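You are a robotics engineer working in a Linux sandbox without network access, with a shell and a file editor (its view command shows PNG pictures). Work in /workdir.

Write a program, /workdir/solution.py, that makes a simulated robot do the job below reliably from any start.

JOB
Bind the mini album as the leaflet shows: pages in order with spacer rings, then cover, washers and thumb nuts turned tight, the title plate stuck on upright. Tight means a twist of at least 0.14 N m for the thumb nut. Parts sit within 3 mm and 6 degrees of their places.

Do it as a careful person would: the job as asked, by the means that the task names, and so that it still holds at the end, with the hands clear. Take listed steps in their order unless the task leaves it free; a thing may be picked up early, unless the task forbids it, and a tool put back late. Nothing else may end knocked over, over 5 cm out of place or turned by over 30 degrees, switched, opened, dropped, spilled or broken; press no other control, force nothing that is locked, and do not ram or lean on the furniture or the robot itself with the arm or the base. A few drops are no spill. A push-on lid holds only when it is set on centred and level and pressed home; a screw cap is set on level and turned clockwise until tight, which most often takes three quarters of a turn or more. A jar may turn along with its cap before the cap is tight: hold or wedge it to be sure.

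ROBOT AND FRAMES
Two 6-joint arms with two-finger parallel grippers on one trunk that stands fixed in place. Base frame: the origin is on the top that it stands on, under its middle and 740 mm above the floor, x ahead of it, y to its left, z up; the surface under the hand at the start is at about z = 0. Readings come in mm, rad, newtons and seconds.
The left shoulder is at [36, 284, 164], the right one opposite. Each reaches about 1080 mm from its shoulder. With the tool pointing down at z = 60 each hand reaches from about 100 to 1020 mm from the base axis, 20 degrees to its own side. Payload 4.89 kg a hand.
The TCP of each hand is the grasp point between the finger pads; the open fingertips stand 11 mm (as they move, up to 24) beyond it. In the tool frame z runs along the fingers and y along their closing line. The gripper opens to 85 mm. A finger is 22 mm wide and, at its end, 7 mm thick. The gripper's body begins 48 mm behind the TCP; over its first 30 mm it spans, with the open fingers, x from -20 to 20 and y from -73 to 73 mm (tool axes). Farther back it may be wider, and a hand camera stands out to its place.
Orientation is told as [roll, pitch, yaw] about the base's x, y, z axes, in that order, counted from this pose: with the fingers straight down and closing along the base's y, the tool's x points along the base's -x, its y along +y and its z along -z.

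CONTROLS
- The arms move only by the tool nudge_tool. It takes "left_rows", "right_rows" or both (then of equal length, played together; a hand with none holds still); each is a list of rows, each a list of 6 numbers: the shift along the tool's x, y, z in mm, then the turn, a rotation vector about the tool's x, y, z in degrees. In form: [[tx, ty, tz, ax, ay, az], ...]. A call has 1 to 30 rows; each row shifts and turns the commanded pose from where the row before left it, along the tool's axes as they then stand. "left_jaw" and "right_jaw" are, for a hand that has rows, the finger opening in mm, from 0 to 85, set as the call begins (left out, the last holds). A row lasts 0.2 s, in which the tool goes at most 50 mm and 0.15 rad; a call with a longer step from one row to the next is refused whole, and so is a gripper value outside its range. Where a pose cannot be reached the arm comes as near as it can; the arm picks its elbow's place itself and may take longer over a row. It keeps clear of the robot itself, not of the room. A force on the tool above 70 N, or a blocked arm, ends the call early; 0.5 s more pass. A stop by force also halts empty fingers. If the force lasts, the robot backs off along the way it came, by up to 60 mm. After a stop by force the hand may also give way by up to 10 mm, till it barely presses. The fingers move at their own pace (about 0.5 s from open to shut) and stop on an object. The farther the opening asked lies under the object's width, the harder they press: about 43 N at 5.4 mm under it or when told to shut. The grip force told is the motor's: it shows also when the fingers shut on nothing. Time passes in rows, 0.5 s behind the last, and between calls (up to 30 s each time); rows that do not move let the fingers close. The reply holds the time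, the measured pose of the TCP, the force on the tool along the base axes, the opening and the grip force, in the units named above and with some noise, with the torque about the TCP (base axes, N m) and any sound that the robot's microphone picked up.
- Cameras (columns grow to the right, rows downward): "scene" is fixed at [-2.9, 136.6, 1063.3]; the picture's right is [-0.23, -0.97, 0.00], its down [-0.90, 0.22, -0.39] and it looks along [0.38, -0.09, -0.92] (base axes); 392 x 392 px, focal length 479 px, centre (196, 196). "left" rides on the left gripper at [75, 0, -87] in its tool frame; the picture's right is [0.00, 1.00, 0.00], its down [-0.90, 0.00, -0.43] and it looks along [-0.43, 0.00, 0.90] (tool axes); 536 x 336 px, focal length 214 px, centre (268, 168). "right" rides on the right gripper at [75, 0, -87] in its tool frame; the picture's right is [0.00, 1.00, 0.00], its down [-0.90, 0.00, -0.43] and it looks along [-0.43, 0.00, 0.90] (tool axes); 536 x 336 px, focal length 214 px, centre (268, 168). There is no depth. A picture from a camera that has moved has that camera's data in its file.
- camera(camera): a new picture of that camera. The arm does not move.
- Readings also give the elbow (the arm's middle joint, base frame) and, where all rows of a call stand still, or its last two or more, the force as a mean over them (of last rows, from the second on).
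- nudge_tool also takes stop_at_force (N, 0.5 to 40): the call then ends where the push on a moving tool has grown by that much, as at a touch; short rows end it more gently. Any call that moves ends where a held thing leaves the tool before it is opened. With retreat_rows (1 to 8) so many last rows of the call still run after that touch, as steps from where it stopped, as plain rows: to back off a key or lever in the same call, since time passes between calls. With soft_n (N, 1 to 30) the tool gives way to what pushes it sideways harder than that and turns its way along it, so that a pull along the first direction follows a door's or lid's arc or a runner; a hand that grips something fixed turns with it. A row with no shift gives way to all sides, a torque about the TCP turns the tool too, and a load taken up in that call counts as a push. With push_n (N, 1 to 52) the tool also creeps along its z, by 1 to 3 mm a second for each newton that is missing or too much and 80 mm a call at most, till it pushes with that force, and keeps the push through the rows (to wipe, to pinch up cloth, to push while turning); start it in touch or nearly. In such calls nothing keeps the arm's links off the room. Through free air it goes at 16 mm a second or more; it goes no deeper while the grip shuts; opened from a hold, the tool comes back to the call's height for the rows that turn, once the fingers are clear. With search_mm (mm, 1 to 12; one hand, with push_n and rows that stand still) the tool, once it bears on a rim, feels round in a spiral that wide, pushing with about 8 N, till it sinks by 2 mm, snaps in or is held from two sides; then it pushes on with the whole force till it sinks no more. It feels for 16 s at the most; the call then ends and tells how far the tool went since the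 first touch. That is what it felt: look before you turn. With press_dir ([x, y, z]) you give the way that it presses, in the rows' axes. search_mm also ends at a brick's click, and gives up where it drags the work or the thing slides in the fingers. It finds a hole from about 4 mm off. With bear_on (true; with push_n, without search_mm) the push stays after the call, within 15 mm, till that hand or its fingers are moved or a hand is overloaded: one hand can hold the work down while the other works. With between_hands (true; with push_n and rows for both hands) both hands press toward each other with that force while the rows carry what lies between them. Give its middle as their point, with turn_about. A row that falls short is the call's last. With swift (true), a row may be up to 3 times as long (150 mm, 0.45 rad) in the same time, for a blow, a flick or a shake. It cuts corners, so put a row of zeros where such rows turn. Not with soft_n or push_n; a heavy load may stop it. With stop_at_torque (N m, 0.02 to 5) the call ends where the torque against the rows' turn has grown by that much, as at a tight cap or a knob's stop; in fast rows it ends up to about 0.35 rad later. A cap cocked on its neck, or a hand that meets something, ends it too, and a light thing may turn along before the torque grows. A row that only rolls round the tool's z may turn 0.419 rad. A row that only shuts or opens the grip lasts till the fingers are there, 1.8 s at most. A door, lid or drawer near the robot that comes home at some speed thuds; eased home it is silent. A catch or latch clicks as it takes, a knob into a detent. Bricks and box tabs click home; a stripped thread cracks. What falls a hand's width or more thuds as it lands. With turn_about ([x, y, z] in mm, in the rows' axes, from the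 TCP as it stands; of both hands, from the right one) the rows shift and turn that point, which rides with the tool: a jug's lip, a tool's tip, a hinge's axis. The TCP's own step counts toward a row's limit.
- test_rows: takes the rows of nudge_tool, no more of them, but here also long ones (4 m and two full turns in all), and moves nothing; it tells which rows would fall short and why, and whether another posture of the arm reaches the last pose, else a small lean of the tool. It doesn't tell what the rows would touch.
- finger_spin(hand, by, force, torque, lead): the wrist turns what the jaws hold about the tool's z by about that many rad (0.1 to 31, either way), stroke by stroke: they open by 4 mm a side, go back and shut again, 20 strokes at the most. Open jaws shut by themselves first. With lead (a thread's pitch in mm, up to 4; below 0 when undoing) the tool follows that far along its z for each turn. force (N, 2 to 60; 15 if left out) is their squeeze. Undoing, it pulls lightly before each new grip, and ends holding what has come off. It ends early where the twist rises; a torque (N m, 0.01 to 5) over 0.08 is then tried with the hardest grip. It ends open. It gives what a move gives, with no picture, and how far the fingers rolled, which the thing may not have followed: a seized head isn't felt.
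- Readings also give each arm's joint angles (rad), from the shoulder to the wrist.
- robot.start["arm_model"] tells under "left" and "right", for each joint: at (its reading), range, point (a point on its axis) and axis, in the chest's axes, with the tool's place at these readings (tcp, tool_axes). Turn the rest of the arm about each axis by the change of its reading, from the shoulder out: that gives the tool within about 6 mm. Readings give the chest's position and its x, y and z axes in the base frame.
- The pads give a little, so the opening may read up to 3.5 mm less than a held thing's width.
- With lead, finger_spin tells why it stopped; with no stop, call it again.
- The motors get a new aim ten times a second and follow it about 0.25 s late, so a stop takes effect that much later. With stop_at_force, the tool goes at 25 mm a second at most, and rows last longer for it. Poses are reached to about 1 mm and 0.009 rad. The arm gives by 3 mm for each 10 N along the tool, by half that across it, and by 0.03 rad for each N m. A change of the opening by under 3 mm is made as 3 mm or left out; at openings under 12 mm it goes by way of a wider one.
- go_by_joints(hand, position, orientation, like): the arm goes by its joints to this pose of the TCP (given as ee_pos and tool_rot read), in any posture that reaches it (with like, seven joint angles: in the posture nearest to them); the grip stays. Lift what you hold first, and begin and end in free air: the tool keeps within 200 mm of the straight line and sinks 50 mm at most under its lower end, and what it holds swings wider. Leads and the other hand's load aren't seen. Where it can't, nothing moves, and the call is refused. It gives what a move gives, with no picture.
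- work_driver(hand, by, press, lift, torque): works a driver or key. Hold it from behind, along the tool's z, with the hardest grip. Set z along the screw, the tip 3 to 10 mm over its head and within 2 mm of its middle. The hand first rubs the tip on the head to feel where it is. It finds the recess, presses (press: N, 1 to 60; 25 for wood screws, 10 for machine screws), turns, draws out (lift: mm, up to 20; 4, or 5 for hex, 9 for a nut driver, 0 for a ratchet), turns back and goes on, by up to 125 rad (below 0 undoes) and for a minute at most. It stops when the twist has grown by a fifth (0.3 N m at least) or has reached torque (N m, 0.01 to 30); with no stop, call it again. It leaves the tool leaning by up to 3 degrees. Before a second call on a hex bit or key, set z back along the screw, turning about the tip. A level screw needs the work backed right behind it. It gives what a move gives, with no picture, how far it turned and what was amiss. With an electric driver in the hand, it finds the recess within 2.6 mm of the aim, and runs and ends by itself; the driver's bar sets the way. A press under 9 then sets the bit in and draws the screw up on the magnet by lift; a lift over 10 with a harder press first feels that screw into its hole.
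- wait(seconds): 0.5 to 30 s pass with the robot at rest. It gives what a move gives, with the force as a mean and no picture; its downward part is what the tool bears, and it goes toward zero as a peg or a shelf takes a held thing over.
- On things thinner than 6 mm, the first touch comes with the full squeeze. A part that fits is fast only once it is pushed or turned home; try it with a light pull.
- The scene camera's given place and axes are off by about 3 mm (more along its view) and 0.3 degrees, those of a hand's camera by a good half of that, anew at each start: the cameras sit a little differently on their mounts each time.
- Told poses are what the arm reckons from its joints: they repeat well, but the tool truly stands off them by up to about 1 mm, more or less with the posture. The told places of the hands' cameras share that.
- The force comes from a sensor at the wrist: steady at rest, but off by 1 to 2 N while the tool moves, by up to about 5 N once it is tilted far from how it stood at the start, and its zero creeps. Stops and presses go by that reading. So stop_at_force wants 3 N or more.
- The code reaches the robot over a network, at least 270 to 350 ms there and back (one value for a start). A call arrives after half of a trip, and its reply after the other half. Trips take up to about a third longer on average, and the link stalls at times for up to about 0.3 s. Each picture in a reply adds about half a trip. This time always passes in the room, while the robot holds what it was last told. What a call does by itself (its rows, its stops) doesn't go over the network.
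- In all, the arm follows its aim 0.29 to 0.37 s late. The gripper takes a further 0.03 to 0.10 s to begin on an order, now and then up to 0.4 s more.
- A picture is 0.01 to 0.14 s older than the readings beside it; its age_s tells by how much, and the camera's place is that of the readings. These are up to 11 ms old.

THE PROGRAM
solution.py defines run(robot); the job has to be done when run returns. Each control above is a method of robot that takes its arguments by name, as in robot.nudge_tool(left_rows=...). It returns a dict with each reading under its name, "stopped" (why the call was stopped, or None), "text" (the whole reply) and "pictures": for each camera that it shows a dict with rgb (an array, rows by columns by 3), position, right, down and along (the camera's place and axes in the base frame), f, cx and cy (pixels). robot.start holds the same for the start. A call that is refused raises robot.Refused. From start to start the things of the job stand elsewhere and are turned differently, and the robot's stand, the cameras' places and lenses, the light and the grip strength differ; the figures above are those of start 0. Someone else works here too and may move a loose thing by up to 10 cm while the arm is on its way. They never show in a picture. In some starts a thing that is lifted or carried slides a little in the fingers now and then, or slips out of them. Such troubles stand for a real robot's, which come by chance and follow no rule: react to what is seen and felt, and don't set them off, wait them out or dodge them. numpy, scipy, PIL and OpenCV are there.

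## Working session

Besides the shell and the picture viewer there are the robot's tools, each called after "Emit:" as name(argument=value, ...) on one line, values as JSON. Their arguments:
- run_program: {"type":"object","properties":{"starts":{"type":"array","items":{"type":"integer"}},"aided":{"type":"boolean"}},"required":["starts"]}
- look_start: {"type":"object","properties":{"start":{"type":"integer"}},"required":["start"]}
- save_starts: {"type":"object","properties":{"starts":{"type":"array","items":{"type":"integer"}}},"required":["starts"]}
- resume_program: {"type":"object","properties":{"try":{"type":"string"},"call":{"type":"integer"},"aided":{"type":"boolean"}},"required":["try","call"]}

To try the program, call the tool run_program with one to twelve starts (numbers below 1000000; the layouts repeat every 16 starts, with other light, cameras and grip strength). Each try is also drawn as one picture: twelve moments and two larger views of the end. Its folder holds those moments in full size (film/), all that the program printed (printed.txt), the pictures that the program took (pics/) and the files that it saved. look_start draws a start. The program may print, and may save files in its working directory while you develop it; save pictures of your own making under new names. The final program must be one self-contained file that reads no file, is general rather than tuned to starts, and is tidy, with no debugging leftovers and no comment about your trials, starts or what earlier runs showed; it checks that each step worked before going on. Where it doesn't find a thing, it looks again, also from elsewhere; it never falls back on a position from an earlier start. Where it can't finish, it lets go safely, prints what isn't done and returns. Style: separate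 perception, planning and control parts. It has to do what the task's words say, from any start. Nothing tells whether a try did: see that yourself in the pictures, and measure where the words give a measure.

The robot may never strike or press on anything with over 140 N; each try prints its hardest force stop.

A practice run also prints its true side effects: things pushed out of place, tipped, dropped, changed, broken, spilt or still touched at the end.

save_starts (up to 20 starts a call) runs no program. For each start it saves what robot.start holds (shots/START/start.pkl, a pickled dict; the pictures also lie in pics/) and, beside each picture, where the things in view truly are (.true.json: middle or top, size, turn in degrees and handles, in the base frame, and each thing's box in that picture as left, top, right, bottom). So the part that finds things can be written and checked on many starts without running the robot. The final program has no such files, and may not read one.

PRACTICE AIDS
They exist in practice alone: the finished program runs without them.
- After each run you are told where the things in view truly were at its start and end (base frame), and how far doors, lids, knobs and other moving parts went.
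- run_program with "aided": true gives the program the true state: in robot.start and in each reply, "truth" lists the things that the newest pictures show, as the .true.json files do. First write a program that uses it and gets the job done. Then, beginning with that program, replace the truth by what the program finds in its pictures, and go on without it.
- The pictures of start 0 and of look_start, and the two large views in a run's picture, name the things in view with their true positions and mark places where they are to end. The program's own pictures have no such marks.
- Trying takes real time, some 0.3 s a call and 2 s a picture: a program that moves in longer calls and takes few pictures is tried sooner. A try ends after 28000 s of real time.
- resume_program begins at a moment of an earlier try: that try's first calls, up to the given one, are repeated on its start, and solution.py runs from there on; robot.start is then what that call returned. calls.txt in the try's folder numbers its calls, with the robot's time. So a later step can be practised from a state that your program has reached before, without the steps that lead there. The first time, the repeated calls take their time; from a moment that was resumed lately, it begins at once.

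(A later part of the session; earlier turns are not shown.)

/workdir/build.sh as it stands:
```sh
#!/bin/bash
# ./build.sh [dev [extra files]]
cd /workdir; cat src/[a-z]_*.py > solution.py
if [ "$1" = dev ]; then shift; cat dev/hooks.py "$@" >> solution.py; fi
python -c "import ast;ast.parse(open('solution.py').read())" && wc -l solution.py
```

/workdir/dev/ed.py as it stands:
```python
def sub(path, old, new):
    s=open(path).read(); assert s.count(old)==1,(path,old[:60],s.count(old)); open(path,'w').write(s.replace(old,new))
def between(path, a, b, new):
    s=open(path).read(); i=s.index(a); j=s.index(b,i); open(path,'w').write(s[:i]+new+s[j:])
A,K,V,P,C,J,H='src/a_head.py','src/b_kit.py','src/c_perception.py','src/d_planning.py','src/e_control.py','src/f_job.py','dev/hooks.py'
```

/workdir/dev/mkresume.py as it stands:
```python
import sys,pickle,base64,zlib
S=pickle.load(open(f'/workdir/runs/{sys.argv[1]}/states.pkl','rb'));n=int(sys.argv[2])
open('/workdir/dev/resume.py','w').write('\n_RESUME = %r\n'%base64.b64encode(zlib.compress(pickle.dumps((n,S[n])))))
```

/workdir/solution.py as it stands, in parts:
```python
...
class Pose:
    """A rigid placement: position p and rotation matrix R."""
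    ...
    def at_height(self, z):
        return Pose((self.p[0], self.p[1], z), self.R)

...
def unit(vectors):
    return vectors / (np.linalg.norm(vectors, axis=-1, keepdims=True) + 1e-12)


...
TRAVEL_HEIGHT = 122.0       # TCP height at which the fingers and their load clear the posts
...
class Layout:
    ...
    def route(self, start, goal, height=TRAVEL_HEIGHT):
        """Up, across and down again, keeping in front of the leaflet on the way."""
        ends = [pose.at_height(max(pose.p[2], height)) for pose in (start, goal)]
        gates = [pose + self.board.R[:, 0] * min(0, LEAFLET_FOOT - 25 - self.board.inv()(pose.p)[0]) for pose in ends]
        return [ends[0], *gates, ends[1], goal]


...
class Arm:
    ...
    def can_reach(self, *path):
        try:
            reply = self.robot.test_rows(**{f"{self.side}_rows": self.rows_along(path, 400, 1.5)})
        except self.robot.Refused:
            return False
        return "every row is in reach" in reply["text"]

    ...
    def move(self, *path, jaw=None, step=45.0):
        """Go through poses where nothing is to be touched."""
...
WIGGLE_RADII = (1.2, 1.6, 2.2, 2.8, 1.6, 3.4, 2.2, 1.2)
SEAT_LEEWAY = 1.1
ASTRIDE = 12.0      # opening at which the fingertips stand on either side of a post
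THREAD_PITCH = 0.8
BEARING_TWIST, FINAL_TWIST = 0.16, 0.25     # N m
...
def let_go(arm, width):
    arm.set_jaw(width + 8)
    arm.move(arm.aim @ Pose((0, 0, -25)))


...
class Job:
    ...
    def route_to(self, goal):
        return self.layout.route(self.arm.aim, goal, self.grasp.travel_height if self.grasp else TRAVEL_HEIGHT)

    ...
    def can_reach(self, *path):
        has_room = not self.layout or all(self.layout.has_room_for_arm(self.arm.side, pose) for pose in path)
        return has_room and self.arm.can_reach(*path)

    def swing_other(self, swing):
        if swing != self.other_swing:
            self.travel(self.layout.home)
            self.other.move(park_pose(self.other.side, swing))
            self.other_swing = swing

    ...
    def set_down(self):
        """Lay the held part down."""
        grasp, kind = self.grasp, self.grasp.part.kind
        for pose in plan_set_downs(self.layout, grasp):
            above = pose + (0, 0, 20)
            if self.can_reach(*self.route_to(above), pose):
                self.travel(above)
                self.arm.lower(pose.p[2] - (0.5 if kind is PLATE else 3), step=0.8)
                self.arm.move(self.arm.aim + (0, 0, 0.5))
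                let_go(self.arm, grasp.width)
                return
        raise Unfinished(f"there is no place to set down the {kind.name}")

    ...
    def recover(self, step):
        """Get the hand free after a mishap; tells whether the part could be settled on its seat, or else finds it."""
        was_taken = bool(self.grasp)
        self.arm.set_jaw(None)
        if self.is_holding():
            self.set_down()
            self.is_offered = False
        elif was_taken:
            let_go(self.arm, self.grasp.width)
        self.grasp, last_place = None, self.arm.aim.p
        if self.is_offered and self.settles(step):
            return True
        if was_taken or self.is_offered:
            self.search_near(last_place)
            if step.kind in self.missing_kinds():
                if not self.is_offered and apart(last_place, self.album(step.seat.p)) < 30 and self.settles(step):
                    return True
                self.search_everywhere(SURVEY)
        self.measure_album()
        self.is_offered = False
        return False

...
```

```bash
cd /workdir && ls runs | tail -8; cat runs/066_start1017/log.txt | cut -c1-220 | tail -40; grep -n "fell short\|short" runs/066_start1017/full.txt | head -10 | cut -c1-600; cat dev/rs.sh; cat dev/upset.py; cat dev/hooks.py
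```

```text
065_start1012
065_start1013
065_start1014
065_start1015
065_start1016
065_start1017
066_start1017
067_start1009
[   0.0] == recover call 236 green page at 23 mm
[ 439.6] stock [('sher', 408, -89, 17, 0.98, 0), (' nut', 419, 95, 12, 0.96, 0), ('sher', 408, 160, 17, 0.95, 0), ('ring', 292, 237, 11, 0.95, 0), ('ring', 200, 202, 11, 0.93, 0), ('ring', 170, 35, 11, 0.93, 0), ('over',
[ 446.0]    seated #8 orange page [320.95  35.69  17.63] yaw 0.1 tilt 0 {'outline': 0.32, 'photo': 0.56} seen 1.7 off [ 0.03 -0.02  0.43] [('page', [320.0, 35.0, 17.0], -90.0, 0)]
[ 446.0]    seated #8 orange page [320.96  35.66  17.69] yaw 0.1 tilt 0 {'outline': 0.31, 'photo': 0.56} seen 1.7 off [ 0.03 -0.04  0.49] [('page', [320.0, 35.0, 17.0], -90.0, 0)]
[ 446.0] == bind call 268 green page at 23 mm
[ 459.8]    seated #10 orange page [319.42  35.59  17.36] yaw 0.4 tilt 0 {'outline': 0.25, 'photo': 0.59} seen 1.7 off [-1.51 -0.12  0.16] [('page', [320.0, 35.0, 17.0], -90.0, 0)]
[ 459.8]    seated #10 orange page [319.43  35.63  17.26] yaw 0.4 tilt 0 {'outline': 0.26, 'photo': 0.6} seen 1.7 off [-1.49 -0.07  0.06] [('page', [320.0, 35.0, 17.0], -90.0, 0)]
[ 466.0]    again #11 green page [320.73  36.95  48.94] yaw -1.5 tilt 63 {'hole': 0.88, 'outline': 0.93, 'photo': 1.0} seen 0.9 moved [-1.72  0.36 -1.56] [('page', [321.0, 36.0, 50.0], -92.0, 63)]
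[ 468.1]    again #12 green page [321.03  37.14  48.26] yaw -1.4 tilt 62 {'hole': 0.86, 'outline': 0.93, 'photo': 0.97} seen 1.5 moved [ 0.3   0.19 -0.69] [('page', [321.0, 36.0, 50.0], -92.0, 63)]
[ 477.2]    took green page shift 0.0 l p[343.   31.9  81.4] aim[342.8   32.58  80.76] yaw 92.1 F[-0.3, -1.7, 1.9] Tz -0.17 w 3.2 g 38.3 want [342.8   32.58  80.76]
[ 477.2] >> green page at 23 mm: it has to be laid down and taken anew
[ 477.2] == recover call 288 green page at 23 mm
[ 492.8]    touch to 55.0 l p[ 193.3 -105.7   55.7] aim[ 193.01 -105.31   55.7 ] yaw -0.2 F[1.1, -1.8, 2.5] Tz 0.09 w 2.7 g 38.0
[ 499.0] >> green page at 23 mm: the left arm stopped: it fell short
[ 499.0] == recover call 296 green page at 23 mm
[ 502.7] >> green page at 23 mm: the left arm stopped: it fell short
[ 502.7] == recover call 298 green page at 23 mm
[ 505.7] >> green page at 23 mm: the left arm stopped: it fell short
[ 505.7] == recover call 300 green page at 23 mm
[ 508.6] >> green page at 23 mm: the left arm stopped: it fell short
[ 508.6] == recover call 302 green page at 23 mm
[ 511.6] >> green page at 23 mm: the left arm stopped: it fell short
[ 511.6] == recover call 304 green page at 23 mm
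[ 514.5] >> green page at 23 mm: the left arm stopped: it fell short
[ 514.5] == recover call 306 green page at 23 mm
[ 517.5] >> green page at 23 mm: the left arm stopped: it fell short
[ 517.5] == recover call 308 green page at 23 mm
[ 520.5] >> green page at 23 mm: the left arm stopped: it fell short
[ 520.5] >> Stopped: the green page at 23 mm couldn't be bound
[ 522.4] >> Stopped: the left arm stopped: it fell short
[ 522.4] >> Not done: green page at 23 mm; spacer ring on the left post at 26 mm; spacer ring on the right post at 26 mm; yellow page at 34 mm; spacer ring on the left post at 36 mm; spacer ring on the right post at 36 m
[ 522.4] end, cpu 4.980199078
22:276 test left left hand would fall short: row 4, 5, 6 (row 4: the arm would meet the robot's body; short by 39.0 mm and 0.0 rad; another posture of the arm reaches the last pose)
23:277 test left left hand would fall short: row 2, 3, 4, 5, 6 (row 2: the arm would meet the robot's body; short by 15.0 mm and 0.157 rad; another posture of the arm reaches the last pose)
24:278 test left left hand would fall short: row 2, 3, 4, 5, 6 (row 2: the arm would meet the robot's body; short by 30.0 mm and 0.314 rad; another posture of the arm reaches the last pose)
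25:279 test left left hand would fall short: row 2, 3, 4 (row 2: the arm would meet the robot's body; short by 30.0 mm and 0.349 rad; another posture of the arm reaches the last pose)
#!/bin/bash
# rs.sh RUN CALL [files]
cd /workdir; python dev/mkresume.py $1 $2; shift; shift; ./build.sh dev dev/resume.py "$@"

_bind0 = Job.bind
_UPSET = True
def _bind1(j, step):
    if globals().pop('_UPSET', False):
        try:
            if not j.recover(step): _bind0(j, step)
        except Mishap as m:
            LOG('first recover', m); _bind0(j, step)
        raise Unfinished('test over: bound')
    return _bind0(j, step)
Job.bind = _bind1
def _FIX(j):
    L = j.layout
    if 'pedestals' not in L.__dict__:
        L.pedestals = []; L.fixtures = [b for b in L.fixtures if not (b.top < 20 and b.margin == 5) or abs(abs(L.board.inv()(b.pose.p)[1]) - 255) < 35 or abs(abs(L.board.inv()(b.pose.p)[1]) - 125) < 3]


# ---- development hooks ----
import pickle as _pk, builtins as _bi, traceback as _tb, time as _time
np.set_printoptions(suppress=True, linewidth=250, precision=2)
_f = open('log.txt', 'w'); _D = []; _J = {}
def LOG(*a): _bi.print(f"[{_J.get('t',0):6.1f}]", *a, file=_f, flush=True)
def print(*a):
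    LOG('>>', *a)
    if not str(a[0]).startswith('bound'): _bi.print(*a)
def _extra(o): return [l[:110] for l in o['text'].split('\n') if not l.startswith(('head pan', 'time_s', 'left', 'right', 'chest', 'hardest', 'stops so'))]
def _state(a): return f"{a.side[0]} p{a.pose.p} aim{a.aim.p} yaw {a.pose.yaw:.1f} F{a.reading('ft_force')} Tz {a.reading('torque')[2]} w {a.opening} g {a.reading('grip_force')}"
def _wrap(owner, name, after):
    old = getattr(owner, name) if owner else globals()[name]
    def new(*a, **k):
        r = old(*a, **k); after(r, *a, **k); return r
    setattr(owner, name, new) if owner else globals().__setitem__(name, new)
def _look(self):
    o = self.robot.camera(camera=self.side); p = o['pictures'][self.side]
    v = View(p, self.pose.p, self.opening, self.calibration); v.truth = o.get('truth', []); v.n = len(_D)
    c = self.calibration
    _D.append(dict(side=self.side, pic=p, truth=v.truth, jaw=self.opening, tool=(self.pose.p, self.pose.R), t=_J.get('t'), cal=(c.shift, c.mount.p, c.mount.R), tag=_tb.extract_stack()[-2].name))
    if c.done and np.abs(v.tcp - v.tool.p).max() > 0.8: LOG('shift', v.n, v.tcp - v.tool.p)
    return v
Arm.look = _look
def _played(r, a, rows, jaw=None, **k):
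    _J['t'] = a.reply['time_s']; e = [l for l in _extra(a.reply) if 'as much' not in l]
    if e: LOG('   text', _state(a), e)
_wrap(Arm, 'play', _played)
_wrap(Arm, 'lower', lambda r, a, z, **k: r and LOG(f'   touch to {z:.1f}', _state(a)))
_wrap(Arm, 'push', lambda r, a, rows, f: LOG(f'   push {f}', _state(a)))
_wrap(Arm, 'bear_down', lambda r, a, d: LOG(f'   bear {r}', _state(a)))
_wrap(Arm, 'spin', lambda r, a, p, h: LOG('   spin', r))
_wrap(Arm, 'weigh', lambda r, a: LOG('   weigh', r))
_wrap(None, 'take', lambda r, a, g: LOG('   took', g.part.kind.name, f'shift {g.shift}', _state(a), 'want', g.pose.p))
_wrap(None, 'calibrate', lambda r, V: LOG('calibrate', r, len(V), V[0].calibration.shift, V[0].calibration.mount.p, np.degrees(spin_vector(V[0].calibration.mount.R))))
def _true(V, p):
    T = [t for v in V[-1:] for t in v.truth if np.linalg.norm(np.array(t['centre']) - p) < 9]
    return [(t['name'][-4:], t['centre'], t['yaw'], t['tilt']) for t in T]
def _s(s): return f"{s.kind.name} {s.middle} yaw {s.pose.yaw:.1f} tilt {s.pose.tilt:.0f} { {k: round(v, 2) for k, v in sorted(s.shares.items())} } seen {s.seen:.1f}"
_wrap(None, 'fit_again', lambda r, p, V, *a: LOG(f'   again #{V[-1].n}', _s(r), 'moved', r.middle - p.middle, _true(V, r.middle)))
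def _inhand(r, k, h, v):
    _D[v.n]['hold'] = (k.name, h.p, h.R)
    LOG(f'   inhand #{v.n}', k.name, r.pose.p - h.p, f'{np.degrees(spin_vector(h.R.T @ r.pose.R))[2]:.2f}', {k: round(v, 2) for k, v in r.shares.items()}, f'{r.seen:.2f}', (v.tool @ r.pose)((0, 0, k.size[2] / 2)), _true([v], (v.tool @ h).p))
_wrap(None, 'fit_in_hand', _inhand)
_fit = fit
def fit(kind, guess, views, slack, spans=(4, 3, 2, 2), skip=""):
    r = _fit(kind, guess, views, slack, spans, skip)
    if skip:
        LOG(f'   seated #{views[-1].n}', _s(r), 'off', r.pose.p - guess.p, _true(views, r.middle))
        _D[views[-1].n].setdefault('seated', []).append((kind.name, guess.p, guess.R))
    return r
_wrap(Job, 'take_stock', lambda r, j, *a: LOG('stock', [(p.kind.name[-4:], *map(int, p.middle), round(p.score, 2), int(p.pose.tilt)) for p in j.layout.loose], 'missing', [k.name for k in j.missing_kinds()]))
_wrap(None, 'twist', lambda r, a, p, t: LOG('   twist', t, r, f'turned {30 - a.aim.yaw:.0f}'))
_run = run
def run(robot):
    try: _run(robot)
    except Exception:
        LOG(_tb.format_exc()); raise
    finally:
        for d in _D: d['pic'] = dict(d['pic'], rgb=cv2.imencode('.png', np.uint8(d['pic']['rgb']))[1])
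        _pk.dump(_D, open('views.pkl', 'wb')); LOG('end, cpu', _time.process_time())


class _Proxy:
    """Counts and logs the calls."""
    def __init__(self, robot): self._r = robot; self.n = _J.get('call0', 0); self.f = open('full.txt', 'w')
    def __getattr__(self, name):
        x = getattr(self._r, name)
        if name in ('start', 'Refused'): return x
        def call(**k):
            self.n += 1
            try: o = x(**k)
            except Exception as e:
                LOG('refused', name, str(e)[:200]); raise
            s = k.get('hand') or ('left' if 'left_rows' in k else 'right' if 'right_rows' in k else None)
            if name == 'test_rows':
                if 'every row is in reach' not in o['text']: _bi.print(self.n, 'test', s, o['text'][:200].replace('\n', ' '), file=self.f)
            elif s:
                _bi.print(self.n, o['time_s'], name[:6], s[0], len(k.get(s + '_rows', [])), {a: b for a, b in k.items() if 'rows' not in a and a != 'hand'}, o[s + '_ee_pos'], o[s + '_tool_rot'], o[s + '_ft_force'], o[s + '_gripper_width'], o[s + '_grip_force'], [l[:70] for l in _extra(o)], file=self.f, flush=True)
            return o
        return call
def _plain(o, memo):
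    if id(o) in memo: return ('ref', id(o))
    if isinstance(o, Kind): return ('kind', o.name)
    if isinstance(o, _Proxy): return ('robot',)
    if isinstance(o, (list, tuple)): return ('seq', type(o).__name__, [_plain(x, memo) for x in o])
    if isinstance(o, dict): return ('dict', {k: _plain(x, memo) for k, x in o.items() if k not in ('pictures', 'truth', 'arm_model')})
    if type(o).__name__ in globals() and hasattr(o, '__dict__') and type(o).__module__ == Pose.__module__:
        memo[id(o)] = o; return ('obj', id(o), type(o).__name__, {k: _plain(x, memo) for k, x in o.__dict__.items()})
    return ('raw', o)
def _unplain(d, memo, robot):
    t = d[0]
    if t == 'ref': return memo[d[1]]
    if t == 'kind': return next(k for k in LOOSE_KINDS + [BACK, BOARD] if k.name == d[1])
    if t == 'robot': return robot
    if t == 'seq': return (list if d[1] == 'list' else tuple)(_unplain(x, memo, robot) for x in d[2])
    if t == 'dict': return {k: _unplain(x, memo, robot) for k, x in d[1].items()}
    if t == 'raw': return d[1]
    o = memo[d[1]] = object.__new__(globals()[d[2]])
    for k, x in d[3].items(): setattr(o, k, _unplain(x, memo, robot))
    return o
_S = {}
def _checkpoint(name):
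    old = getattr(Job, name)
    def new(j, *a):
        n = j.arm.robot.n; _S[n] = _plain(j, {}); LOG(f'== {name} call {n}', *a)
        _pk.dump(_S, open('states.pkl', 'wb'))
        return old(j, *a)
    setattr(Job, name, new)
for _n in ('bind', 'recover'): _checkpoint(_n)
_fw = Job.find_workplace
Job.find_workplace = lambda j: None if '_RESUME' in globals() else _fw(j)
_init = Job.__init__
def _job_init(j, robot):
    if '_RESUME' in globals():
        import base64, zlib
        _J['call0'], d = _pk.loads(zlib.decompress(base64.b64decode(_RESUME)))
        p = _Proxy(robot); _init(j, p) if 'left_ee_pos' in robot.start else None
        old = _unplain(d, {}, p).__dict__
        j.__dict__.update(old)
        for a in (j.arm, j.other):
            if a.side + '_ee_pos' in robot.start:
                if np.linalg.norm(np.array(robot.start[a.side + '_ee_pos']) - a.pose.p) > 2:
                    LOG('REPLAY DIFFERS', a.side); a.reply = robot.start; a.aim = a.pose
        if '_FIX' in globals(): _FIX(j)
    else: _init(j, _Proxy(robot))
Job.__init__ = _job_init
```

```bash
cd /workdir && sed -n 22,60p runs/066_start1017/full.txt | cut -c1-330
```

```text
276 test left left hand would fall short: row 4, 5, 6 (row 4: the arm would meet the robot's body; short by 39.0 mm and 0.0 rad; another posture of the arm reaches the last pose)
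277 test left left hand would fall short: row 2, 3, 4, 5, 6 (row 2: the arm would meet the robot's body; short by 15.0 mm and 0.157 rad; another posture of the arm reaches the last pose)
278 test left left hand would fall short: row 2, 3, 4, 5, 6 (row 2: the arm would meet the robot's body; short by 30.0 mm and 0.314 rad; another posture of the arm reaches the last pose)
279 test left left hand would fall short: row 2, 3, 4 (row 2: the arm would meet the robot's body; short by 30.0 mm and 0.349 rad; another posture of the arm reaches the last pose)
281 466.0 nudge_ l 13 {'left_jaw': 13.9} [262.6, 34.8, 151.1] [0.0, 0.002, 1.541] [0.9, -0.9, 0.3] 13.6 0.1 []
283 468.1 nudge_ l 2 {'left_jaw': 13.9} [290.8, 36.0, 148.9] [0.0, 0.002, 1.541] [0.1, -1.4, -0.2] 13.6 0.1 []
285 471.0 nudge_ l 6 {} [351.5, 29.9, 97.7] [0.489, -0.124, 1.544] [0.9, -1.6, 0.1] 13.6 0.1 []
286 474.1 nudge_ l 10 {'stop_at_force': 5} [343.2, 31.9, 81.1] [0.487, -0.124, 1.545] [1.1, -1.5, 0.4] 13.6 0.0 []
287 476.0 nudge_ l 3 {'left_jaw': 0.0} [343.0, 31.9, 81.4] [0.49, -0.12, 1.543] [-0.7, -1.6, 1.8] 3.2 37.9 []
288 477.2 nudge_ l 1 {} [343.0, 31.9, 81.4] [0.49, -0.12, 1.543] [-0.3, -1.7, 1.9] 3.2 38.3 []
289 478.9 nudge_ l 3 {} [343.0, 31.9, 81.5] [0.49, -0.12, 1.543] [-0.2, -1.3, 2.3] 2.7 37.7 []
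291 485.8 nudge_ l 19 {} [193.0, -105.7, 78.8] [0.785, 0.002, -0.002] [1.0, -1.3, 1.8] 2.7 37.9 []
292 492.8 nudge_ l 29 {'stop_at_force': 3.0} [193.3, -105.7, 55.7] [0.785, 0.002, -0.002] [1.1, -1.8, 2.5] 2.7 38.0 ['stopped in row 29 (left hand): the force on the tool changed by as muc']
293 494.2 nudge_ l 2 {} [193.2, -105.4, 56.3] [0.785, 0.002, -0.002] [0.9, -1.7, 1.3] 2.7 37.6 []
294 496.1 nudge_ l 3 {'left_jaw': 10.9} [193.2, -105.4, 56.0] [0.785, 0.002, -0.002] [1.0, -1.7, 1.4] 10.9 0.0 []
295 497.6 nudge_ l 2 {} [192.8, -123.3, 73.9] [0.785, 0.002, -0.002] [1.1, -1.2, 0.4] 10.9 0.1 []
296 499.0 nudge_ l 10 {} [192.7, -123.0, 115.6] [0.784, 0.002, -0.002] [0.5, -1.4, 0.9] 10.9 0.0 []
297 500.7 nudge_ l 3 {} [192.7, -123.1, 115.5] [0.785, 0.001, -0.002] [0.7, -1.5, 0.9] 10.9 0.1 []
298 502.7 nudge_ l 9 {'left_jaw': 70.0} [192.7, -123.1, 115.5] [0.785, 0.001, -0.002] [0.6, -1.7, 1.0] 70.7 0.1 []
299 504.4 nudge_ l 3 {} [192.7, -123.1, 115.5] [0.785, 0.001, -0.002] [0.4, -1.5, 0.9] 70.7 0.0 []
300 505.7 nudge_ l 9 {'left_jaw': 70.0} [192.7, -123.1, 115.5] [0.785, 0.001, -0.002] [0.6, -1.3, 0.9] 70.7 0.1 []
301 507.4 nudge_ l 3 {} [192.7, -123.1, 115.5] [0.785, 0.001, -0.002] [0.7, -1.6, 0.8] 70.7 0.1 []
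302 508.6 nudge_ l 9 {'left_jaw': 70.0} [192.7, -123.1, 115.5] [0.785, 0.001, -0.002] [0.6, -1.3, 1.0] 70.7 0.0 []
303 510.3 nudge_ l 3 {} [192.7, -123.1, 115.5] [0.785, 0.001, -0.002] [0.7, -1.4, 1.0] 70.7 0.0 []
304 511.6 nudge_ l 9 {'left_jaw': 70.0} [192.7, -123.1, 115.5] [0.785, 0.001, -0.002] [0.6, -1.5, 0.9] 70.7 0.1 []
305 513.2 nudge_ l 3 {} [192.7, -123.1, 115.5] [0.785, 0.001, -0.002] [0.5, -1.5, 1.0] 70.7 0.1 []
306 514.5 nudge_ l 9 {'left_jaw': 70.0} [192.7, -123.1, 115.5] [0.785, 0.001, -0.002] [0.6, -1.4, 1.0] 70.7 0.0 []
307 516.2 nudge_ l 3 {} [192.7, -123.1, 115.5] [0.785, 0.001, -0.002] [0.5, -1.6, 1.0] 70.7 0.0 []
308 517.5 nudge_ l 9 {'left_jaw': 70.0} [192.7, -123.1, 115.5] [0.785, 0.001, -0.002] [0.4, -1.5, 0.9] 70.7 0.1 []
309 519.2 nudge_ l 3 {} [192.7, -123.1, 115.5] [0.785, 0.001, -0.002] [0.7, -1.5, 1.0] 70.7 0.2 []
310 520.5 nudge_ l 9 {'left_jaw': 70.0} [192.7, -123.1, 115.5] [0.785, 0.001, -0.002] [0.6, -1.5, 0.9] 70.7 0.1 []
311 522.4 nudge_ l 9 {'left_jaw': 60.0} [192.7, -123.1, 115.5] [0.785, 0.001, -0.002] [0.7, -1.5, 1.1] 60.9 0.1 []
```

```bash
cd /workdir && cp -r src src_067 && python - <<'EOF'
import sys; sys.path.insert(0,'dev')
from ed import *
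sub(J, """            above = pose + (0, 0, 20)
            if self.can_reach(*self.route_to(above), pose):
""", """            above, behind = pose + (0, 0, 20), pose @ Pose((0, 0, -BACKING_OFF))
            if self.can_reach(*self.route_to(above), pose, behind, *self.layout.route(behind, self.layout.home)):
""")
sub(C, """    arm.move(arm.aim @ Pose((0, 0, -25)))""", """    arm.move(arm.aim @ Pose((0, 0, -BACKING_OFF)))""")
sub(C, """SEAT_LEEWAY = 1.1
""", """SEAT_LEEWAY = 1.1
BACKING_OFF = 25.0  # how far the hand draws back from what it has let go
""")
sub(J, """    def swing_other(self, swing):""", """    def climb(self):
        \"\"\"Go up to where the way home is free, veering away from the trunk if that hems the arm in.\"\"\"
        start = self.arm.aim
        for veer in (0, 25, 50, 80):
            above = (start + unit(start.p * (1, 1, 0)) * veer).at_height(max(start.p[2], TRAVEL_HEIGHT))
            if self.can_reach(above, *self.layout.route(above, self.layout.home)):
                self.arm.move(above)
                return

    def swing_other(self, swing):""")
sub(J, """        self.grasp, last_place = None, self.arm.aim.p
""", """        self.grasp, last_place = None, self.arm.aim.p
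        self.climb()
""")
EOF
dev/rs.sh 065_start1017 236 dev/upset.py; wc -l solution.py
```

```text
1981 solution.py
1981 solution.py
```

Emit:
resume_program(try="065_start1017", call=236, aided=true)

```text
start 1017: the program ran to its end; ended at 536 s after 107 calls; force stops 0; side effects: none; picture: runs/068_start1017/film.png
truly, at the start (base frame, mm): album page middle [320.0, -220.0, 21.0], turned -90.0 degrees; spacer ring middle [338.0, -106.0, 12.0], turned -132.0 degrees; spacer ring middle [131.0, 28.0, 8.0], turned -90.0 degrees; album page middle [215.0, 290.0, 21.0], turned -90.0 degrees; spacer ring middle [202.0, 202.0, 12.0], turned -124.0 degrees; spacer ring middle [172.0, 35.0, 12.0], turned -47.0 degrees; album page middle [420.0, 290.0, 21.0], turned -90.0 degrees; spacer ring middle [273.0, -102.0, 12.0], turned -175.0 degrees; spacer ring middle [121.0, -37.0, 4.0], turned 74.0 degrees; album page middle [215.0, -220.0, 21.0], turned -90.0 degrees; spacer ring middle [523.0, 329.0, 4.0], turned -119.0 degrees; spacer ring middle [294.0, 237.0, 12.0], turned 35.0 degrees; album front cover middle [421.0, -220.0, 18.0], turned -90.0 degrees; title plate middle [320.0, 290.0, 19.0], turned -90.0 degrees; flower washer middle [410.0, 160.0, 18.0], turned -90.0 degrees; flower washer middle [410.0, -90.0, 18.0], turned -90.0 degrees
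truly, at the end (base frame, mm): album page middle [320.0, 35.0, 17.0], turned -90.0 degrees; spacer ring middle [339.0, 78.0, 19.0], turned -132.0 degrees; spacer ring middle [131.0, 28.0, 8.0], turned -90.0 degrees; album page middle [222.0, -109.0, 13.0], turned -168.0 degrees; spacer ring middle [202.0, 202.0, 12.0], turned -125.0 degrees; spacer ring middle [172.0, 35.0, 12.0], turned -47.0 degrees; album page middle [420.0, 290.0, 21.0], turned -90.0 degrees; spacer ring middle [340.0, -7.0, 19.0], turned -175.0 degrees; spacer ring middle [121.0, -37.0, 4.0], turned 74.0 degrees; album page middle [215.0, -220.0, 21.0], turned -90.0 degrees; spacer ring middle [523.0, 329.0, 4.0], turned -119.0 degrees; spacer ring middle [294.0, 237.0, 12.0], turned 35.0 degrees; album front cover middle [421.0, -220.0, 18.0], turned -90.0 degrees; title plate middle [320.0, 290.0, 19.0], turned -90.0 degrees; flower washer middle [410.0, 160.0, 18.0], turned -90.0 degrees; flower washer middle [410.0, -90.0, 18.0], turned -90.0 degrees
Stopped: no loose green page is to be seen
Not done: green page at 23 mm; spacer ring on the left post at 26 mm; spacer ring on the right post at 26 mm; yellow page at 34 mm; spacer ring on the left post at 36 mm; spacer ring on the right post at 36 mm; purple page at 44 mm; spacer ring on the left post at 47 mm; spacer ring on the right post at 47 mm; cover at 55 mm; washer on the left post at 59 mm; washer on the right post at 59 mm; thumb nut on the left post at 62 mm; thumb nut on the right post at 62 mm; title plate at 59 mm
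```

```bash
cd /workdir && cut -c1-260 runs/068_start1017/log.txt | tail -22; grep -v " test " runs/068_start1017/full.txt | sed -n 28,50p | cut -c1-200; ls runs/068_start1017/pics | tail -3
```

```text
[   0.0] == recover call 236 green page at 23 mm
[ 403.5]    text r p[194.8 -67.3 119.1] aim[314.1  35.6 122.7] yaw 0.9 F[0.1, -0.1, -0.7] Tz 0.01 w 4.4 g 0.0 ['stopped in row 14 (right hand): the held thing left the tool; the commanded pose is now the measured one']
[ 403.5] first recover the right arm stopped: stopped in row 14 (right hand): the held thing left the tool; the commanded pose is now the measured one
[ 403.5] == bind call 239 green page at 23 mm
[ 421.6]    seated #1 orange page [319.4   35.66  17.61] yaw 0.3 tilt 0 {'outline': 0.82, 'photo': 1.0} seen 1.7 off [-1.53 -0.04  0.41] [('page', [320.0, 35.0, 17.0], -90.0, 0)]
[ 421.6]    seated #1 orange page [319.4   35.66  17.61] yaw 0.3 tilt 0 {'outline': 0.82, 'photo': 1.0} seen 1.7 off [-1.53 -0.05  0.41] [('page', [320.0, 35.0, 17.0], -90.0, 0)]
[ 481.2] stock [('sher', 408, -89, 17, 0.98, 0), (' nut', 419, 95, 12, 0.96, 0), ('sher', 408, 160, 17, 0.95, 0), ('ring', 292, 237, 11, 0.95, 0), ('ring', 200, 202, 11, 0.93, 0), ('ring', 170, 35, 11, 0.93, 0), ('over', 419, -219, 16, 0.9, 0), ('page', 214, -
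[ 533.6] stock [('sher', 408, -89, 17, 0.98, 0), (' nut', 419, 95, 12, 0.96, 0), ('sher', 408, 160, 17, 0.95, 0), ('ring', 292, 237, 11, 0.95, 0), ('ring', 200, 202, 11, 0.93, 0), ('ring', 170, 35, 11, 0.93, 0), ('over', 419, -219, 16, 0.9, 0), ('page', 214, -
[ 533.6] >> Stopped: no loose green page is to be seen
[ 535.8] >> Not done: green page at 23 mm; spacer ring on the left post at 26 mm; spacer ring on the right post at 26 mm; yellow page at 34 mm; spacer ring on the left post at 36 mm; spacer ring on the right post at 36 mm; purple page at 44 mm; spacer ring on 
[ 535.8] end, cpu 3.830696602
298 485.6 nudge_ l 6 {'left_jaw': 85.0} [445.3, 165.8, 159.2] [0.0, 0.0, 0.0] [0.4, -0.8, 0.3] 85.2 0.0 []
301 489.3 nudge_ l 8 {'left_jaw': 85.0} [424.7, 345.9, 164.1] [0.0, -0.176, 0.784] [0.5, -1.4, 0.5] 85.2 0.0 []
304 492.5 nudge_ l 6 {'left_jaw': 85.0} [527.1, 339.8, 163.0] [0.005, -0.178, 1.391] [-0.3, -0.9, 0.4] 85.2 0.0 []
307 496.3 nudge_ l 9 {'left_jaw': 85.0} [332.6, 398.7, 149.1] [0.002, 0.171, 0.524] [1.1, -0.8, -0.7] 85.2 0.0 []
310 499.6 nudge_ l 6 {'left_jaw': 85.0} [285.0, 265.5, 117.7] [0.0, 0.525, 0.002] [1.0, -0.8, -0.6] 85.2 0.1 []
313 502.6 nudge_ l 5 {'left_jaw': 85.0} [193.8, 166.2, 108.0] [0.005, 0.611, 0.003] [1.1, -1.8, -0.7] 85.2 0.1 []
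316 505.7 nudge_ l 5 {'left_jaw': 85.0} [281.1, 115.8, 149.6] [-0.001, 0.174, -0.002] [-0.1, -1.1, -0.2] 85.2 0.0 []
319 508.6 nudge_ l 5 {'left_jaw': 85.0} [195.2, -3.7, 117.8] [0.0, 0.52, 0.002] [0.3, -1.4, -0.3] 85.2 0.0 []
322 511.4 nudge_ l 4 {'left_jaw': 85.0} [280.4, -64.4, 149.4] [-0.002, 0.176, 0.0] [0.1, -0.7, -0.2] 85.2 0.1 []
325 514.5 nudge_ l 5 {'left_jaw': 85.0} [198.8, -198.2, 127.0] [0.0, 0.436, -0.349] [0.8, -1.6, 0.5] 85.2 0.1 []
328 517.8 nudge_ l 6 {'left_jaw': 85.0} [272.8, -293.3, 158.9] [0.002, 0.002, -0.784] [-0.2, -0.8, 0.1] 85.2 0.1 []
331 520.9 nudge_ l 5 {'left_jaw': 85.0} [420.7, -277.0, 163.3] [-0.002, -0.178, -1.048] [0.0, -1.1, -0.4] 85.2 0.1 []
334 523.8 nudge_ l 4 {'left_jaw': 85.0} [526.5, -268.8, 163.2] [-0.003, -0.175, -1.396] [-0.1, -0.6, -0.8] 85.2 0.1 []
337 528.3 nudge_ l 12 {'left_jaw': 85.0} [445.2, -94.0, 158.2] [0.004, -0.002, 0.0] [0.5, -1.9, 0.7] 85.2 0.0 []
340 531.2 nudge_ l 4 {'left_jaw': 85.0} [434.5, 35.1, 158.2] [-0.002, -0.002, 0.0] [0.2, -0.9, 0.4] 85.2 0.1 []
342 533.6 nudge_ l 4 {} [303.8, 35.7, 169.4] [0.0, -0.002, 0.0] [0.9, -1.0, 0.4] 85.2 0.0 []
343 535.8 nudge_ l 4 {'left_jaw': 60.0} [303.6, 35.6, 269.5] [0.0, -0.002, 0.0] [0.4, -1.3, 0.1] 60.0 0.0 []
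380_left.png
383_left.json
383_left.png
```

View /workdir/runs/068_start1017/film.png

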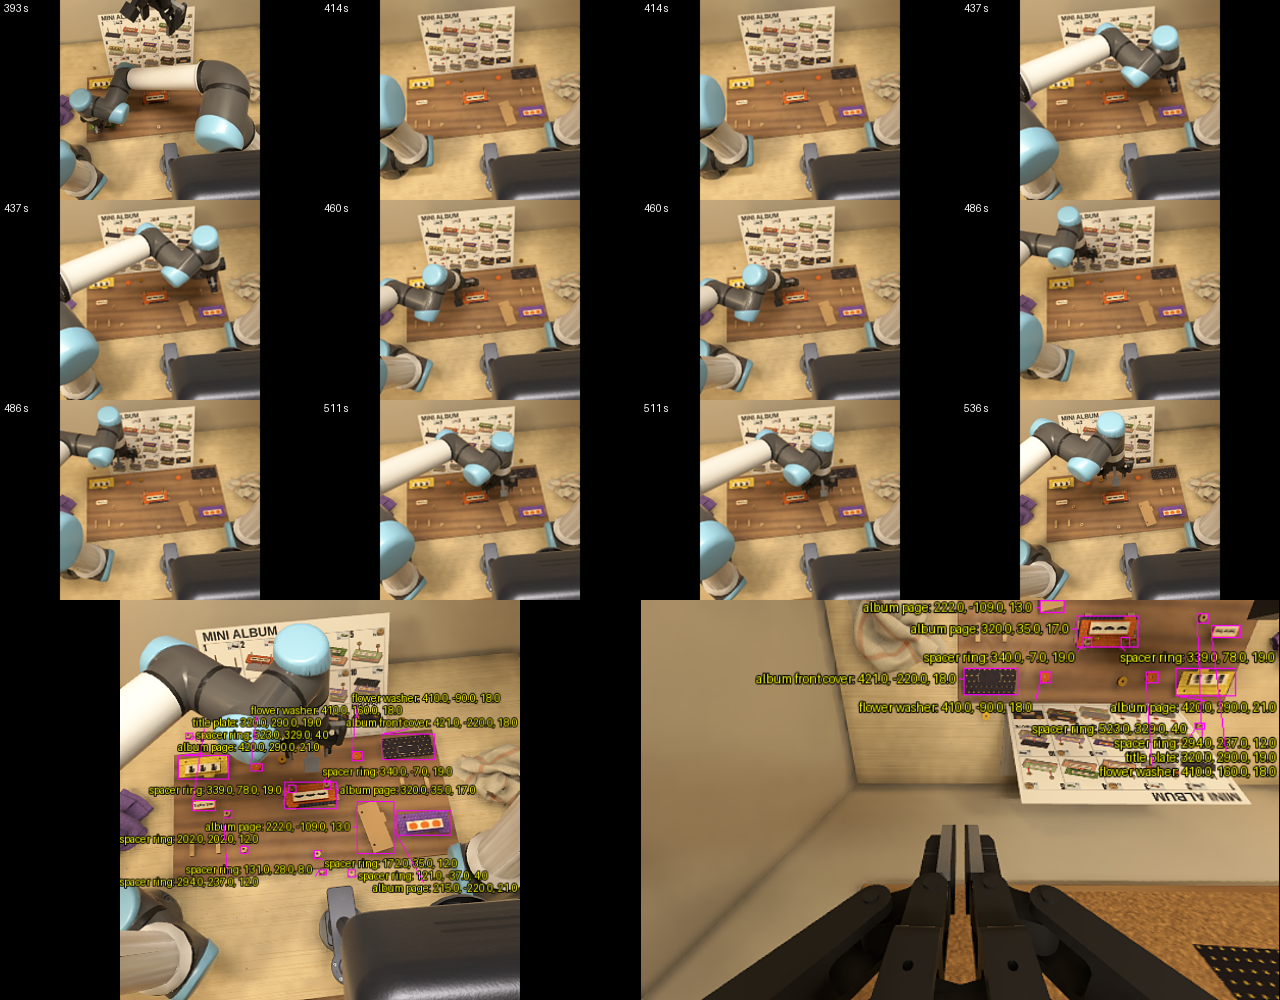

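```bash
cd /workdir && head -6 runs/068_start1017/full.txt | cut -c1-330; echo; head -8 runs/066_start1017/full.txt | cut -c1-330; echo; grep -n "recover call 236" -B12 -A6 runs/065_start1017/log.txt | cut -c1-260; head -5 runs/066_start1017/calls.txt; grep -n "^23[0-9] " runs/065_start1017/full.txt | cut -c1-260
```

```text
237 398.0 nudge_ r 3 {} [313.8, 36.1, 122.3] [0.001, 0.003, 1.571] [-0.1, 0.7, -0.7] 24.0 42.5 []
239 403.5 nudge_ r 16 {} [194.8, -67.3, 119.1] [0.002, -0.004, 0.016] [0.1, -0.1, -0.7] 4.4 0.0 ['stopped in row 14 (right hand): the held thing left the tool; the comm']
240 405.8 nudge_ r 6 {} [303.8, 35.6, 169.9] [-0.003, 0.0, 0.002] [-0.1, -0.2, -0.2] 4.4 0.1 []
241 408.7 nudge_ l 9 {} [490.3, 286.7, 600.5] [0.002, 0.0, -0.005] [0.9, -1.5, 0.6] 70.0 0.0 []
242 410.1 nudge_ r 2 {} [303.7, 35.6, 169.9] [-0.001, -0.001, 0.002] [0.0, 0.0, -0.1] 4.4 0.0 []
243 414.0 nudge_ r 14 {} [490.0, -287.2, 599.5] [-0.003, -0.001, 0.002] [0.0, 0.2, -1.0] 4.4 0.0 []

237 397.9 nudge_ r 3 {} [313.9, 35.9, 122.3] [0.001, 0.003, 1.571] [-0.5, 0.5, -0.7] 4.4 0.1 []
238 399.8 nudge_ r 3 {'right_jaw': 32.0} [314.0, 35.9, 122.3] [0.001, 0.003, 1.571] [-0.6, 0.3, -0.6] 32.5 0.0 []
239 401.4 nudge_ r 2 {} [313.9, 35.6, 147.6] [0.001, 0.003, 1.571] [0.0, -0.6, -1.0] 32.5 0.1 []
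240 405.3 nudge_ r 14 {} [303.9, 35.8, 170.0] [0.002, 0.0, 0.004] [0.0, 0.0, -0.7] 32.5 0.1 []
241 408.2 nudge_ l 9 {} [490.6, 286.4, 600.9] [-0.004, -0.005, 0.0] [0.0, -1.0, 0.6] 70.0 0.1 []
242 409.7 nudge_ r 2 {} [303.9, 35.7, 169.9] [0.002, 0.0, 0.004] [0.0, -0.2, -0.9] 32.5 0.1 []
244 413.3 nudge_ r 11 {'right_jaw': 85.0} [318.4, 25.0, 172.2] [-0.004, -0.173, -1.221] [-1.2, 0.2, -1.2] 85.2 0.0 []
247 417.0 nudge_ r 8 {'right_jaw': 85.0} [389.6, -17.4, 145.0] [0.007, 0.349, -0.611] [0.0, 0.1, 0.9] 85.2 0.1 []

50-[ 307.6]    seated #43 orange page [319.54  35.75  17.16] yaw 0.3 tilt 0 {'outline': 0.81, 'photo': 0.84} seen 1.7 off [-0.    0.   -0.04] [('page', [320.0, 35.0, 17.0], -90.0, 0)]
51-[ 307.6]    seated #43 orange page [319.54  35.75  17.15] yaw 0.3 tilt 0 {'outline': 0.82, 'photo': 0.84} seen 1.7 off [ 0.   -0.   -0.05] [('page', [320.0, 35.0, 17.0], -90.0, 0)]
52-[ 307.6] >> bound: spacer ring on the right post at 15 mm
53-[ 307.6] == bind call 174 green page at 23 mm
54-[ 363.2] calibrate True 9 [-0.22  0.16 -0.12] [-0.27 -0.85  1.1 ] [-0.03  0.02 -0.07]
55-[ 371.3]    seated #54 orange page [320.93  35.71  17.8 ] yaw 0.3 tilt 0 {'outline': 0.83, 'photo': 1.0} seen 1.7 off [ 1.39 -0.04  0.6 ] [('page', [320.0, 35.0, 17.0], -90.0, 0)]
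56-[ 371.3]    seated #54 orange page [320.93  35.71  17.8 ] yaw 0.3 tilt 0 {'outline': 0.82, 'photo': 1.0} seen 1.7 off [ 1.39 -0.04  0.6 ] [('page', [320.0, 35.0, 17.0], -90.0, 0)]
57-[ 382.5]    again #55 green page [216.17 290.55  21.83] yaw 0.1 tilt 0 {'hole': 1.0, 'outline': 1.0, 'photo': 1.0} seen 1.0 moved [ 1.75 -0.62  0.68] [('page', [215.0, 290.0, 21.0], -90.0, 0)]
58-[ 385.0]    again #56 green page [216.08 290.52  21.77] yaw 0.0 tilt 0 {'hole': 1.0, 'outline': 0.95, 'photo': 1.0} seen 1.8 moved [-0.09 -0.03 -0.06] [('page', [215.0, 290.0, 21.0], -90.0, 0)]
59-[ 393.3]    took green page shift 0 r p[210.  290.7  45.6] aim[210.08 290.52  45.17] yaw 90.0 F[0.1, 0.5, -0.4] Tz 0.0 w 24.0 g 42.9 want [210.08 290.52  45.17]
60-[ 396.2]    text r p[314.1  35.6 122.7] aim[210.08 290.52  45.17] yaw 90.0 F[-0.4, 0.4, -0.7] Tz -0.01 w 4.4 g 0.1 ['stopped in row 10 (right hand): the held thing left the tool; the commanded pose is now the measured one']
61-[ 396.2] >> green page at 23 mm: the right arm stopped: stopped in row 10 (right hand): the held thing left the tool; the commanded pose is now the measured one
62:[ 396.2] == recover call 236 green page at 23 mm
63-[ 439.6] stock [('sher', 408, -89, 17, 0.98, 0), (' nut', 419, 95, 12, 0.96, 0), ('sher', 408, 160, 17, 0.95, 0), ('ring', 292, 237, 11, 0.95, 0), ('ring', 200, 202, 11, 0.93, 0), ('ring', 170, 35, 11, 0.93, 0), ('over', 419, -219, 16, 0.9, 0), ('page', 214
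64-[ 445.2]    seated #65 orange page [320.81  35.59  17.82] yaw 0.4 tilt 0 {'outline': 0.31, 'photo': 0.56} seen 1.7 off [-0.11 -0.12  0.62] [('page', [320.0, 35.0, 17.0], -90.0, 0)]
65-[ 445.2]    seated #65 orange page [320.82  35.59  17.79] yaw 0.4 tilt 0 {'outline': 0.3, 'photo': 0.56} seen 1.7 off [-0.11 -0.12  0.59] [('page', [320.0, 35.0, 17.0], -90.0, 0)]
66-[ 458.9]    seated #67 orange page [319.37  35.75  17.12] yaw 0.3 tilt 0 {'outline': 0.27, 'photo': 0.58} seen 1.7 off [-1.55  0.04 -0.08] [('page', [320.0, 35.0, 17.0], -90.0, 0)]
67-[ 458.9]    seated #67 orange page [319.37  35.74  17.14] yaw 0.3 tilt 0 {'outline': 0.27, 'photo': 0.59} seen 1.7 off [-1.55  0.04 -0.06] [('page', [320.0, 35.0, 17.0], -90.0, 0)]
68-[ 484.8]    seated #69 orange page [320.96  35.68  17.63] yaw -0.1 tilt 0 {'outline': 0.3, 'photo': 0.52} seen 1.7 off [ 0.03 -0.03  0.43] [('page', [320.0, 35.0, 17.0], -90.0, 0)]
1 1.7 s nudge_tool
2 4.0 s nudge_tool
3 6.9 s nudge_tool
4 8.4 s nudge_tool
5 8.9 s test_rows
137:230 385.0 nudge_ r 4 {'right_jaw': 35.0} [210.0, 290.1, 80.7] [0.002, 0.002, 1.571] [-0.2, -0.3, -0.7] 35.2 0.0 []
138:232 387.0 nudge_ r 2 {} [209.9, 290.6, 64.9] [0.002, 0.003, 1.571] [-0.6, 0.8, -0.6] 35.2 0.0 []
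139:233 390.1 nudge_ r 10 {'stop_at_force': 5} [210.0, 290.7, 45.6] [0.002, 0.003, 1.571] [0.1, 0.2, -0.5] 35.2 0.1 []
140:234 392.0 nudge_ r 3 {'right_jaw': 4.0} [210.0, 290.7, 45.6] [0.002, 0.003, 1.571] [0.1, 0.7, -0.3] 24.0 42.7 []
141:235 393.3 nudge_ r 1 {} [210.0, 290.7, 45.6] [0.002, 0.003, 1.571] [0.1, 0.5, -0.4] 24.0 42.9 []
142:236 396.2 nudge_ r 10 {} [314.1, 35.6, 122.7] [0.002, 0.002, 1.571] [-0.4, 0.4, -0.7] 4.4 0.1 ['stopped in row 10 (right hand): the held thing left the tool; the comm']
143:237 397.9 nudge_ r 3 {} [314.0, 35.7, 122.6] [0.002, 0.003, 1.571] [-0.6, 0.4, -0.9] 4.4 0.0 []
144:238 399.9 nudge_ r 3 {'right_jaw': 32.0} [314.1, 35.7, 122.6] [0.002, 0.003, 1.571] [-0.5, 0.6, -0.8] 32.5 0.2 []
145:239 401.4 nudge_ r 2 {} [314.0, 35.6, 147.5] [0.002, 0.003, 1.571] [0.0, -0.6, -1.0] 32.5 0.0 []
```

```bash
cd /workdir && ./build.sh dev
```

```text
1963 solution.py
```

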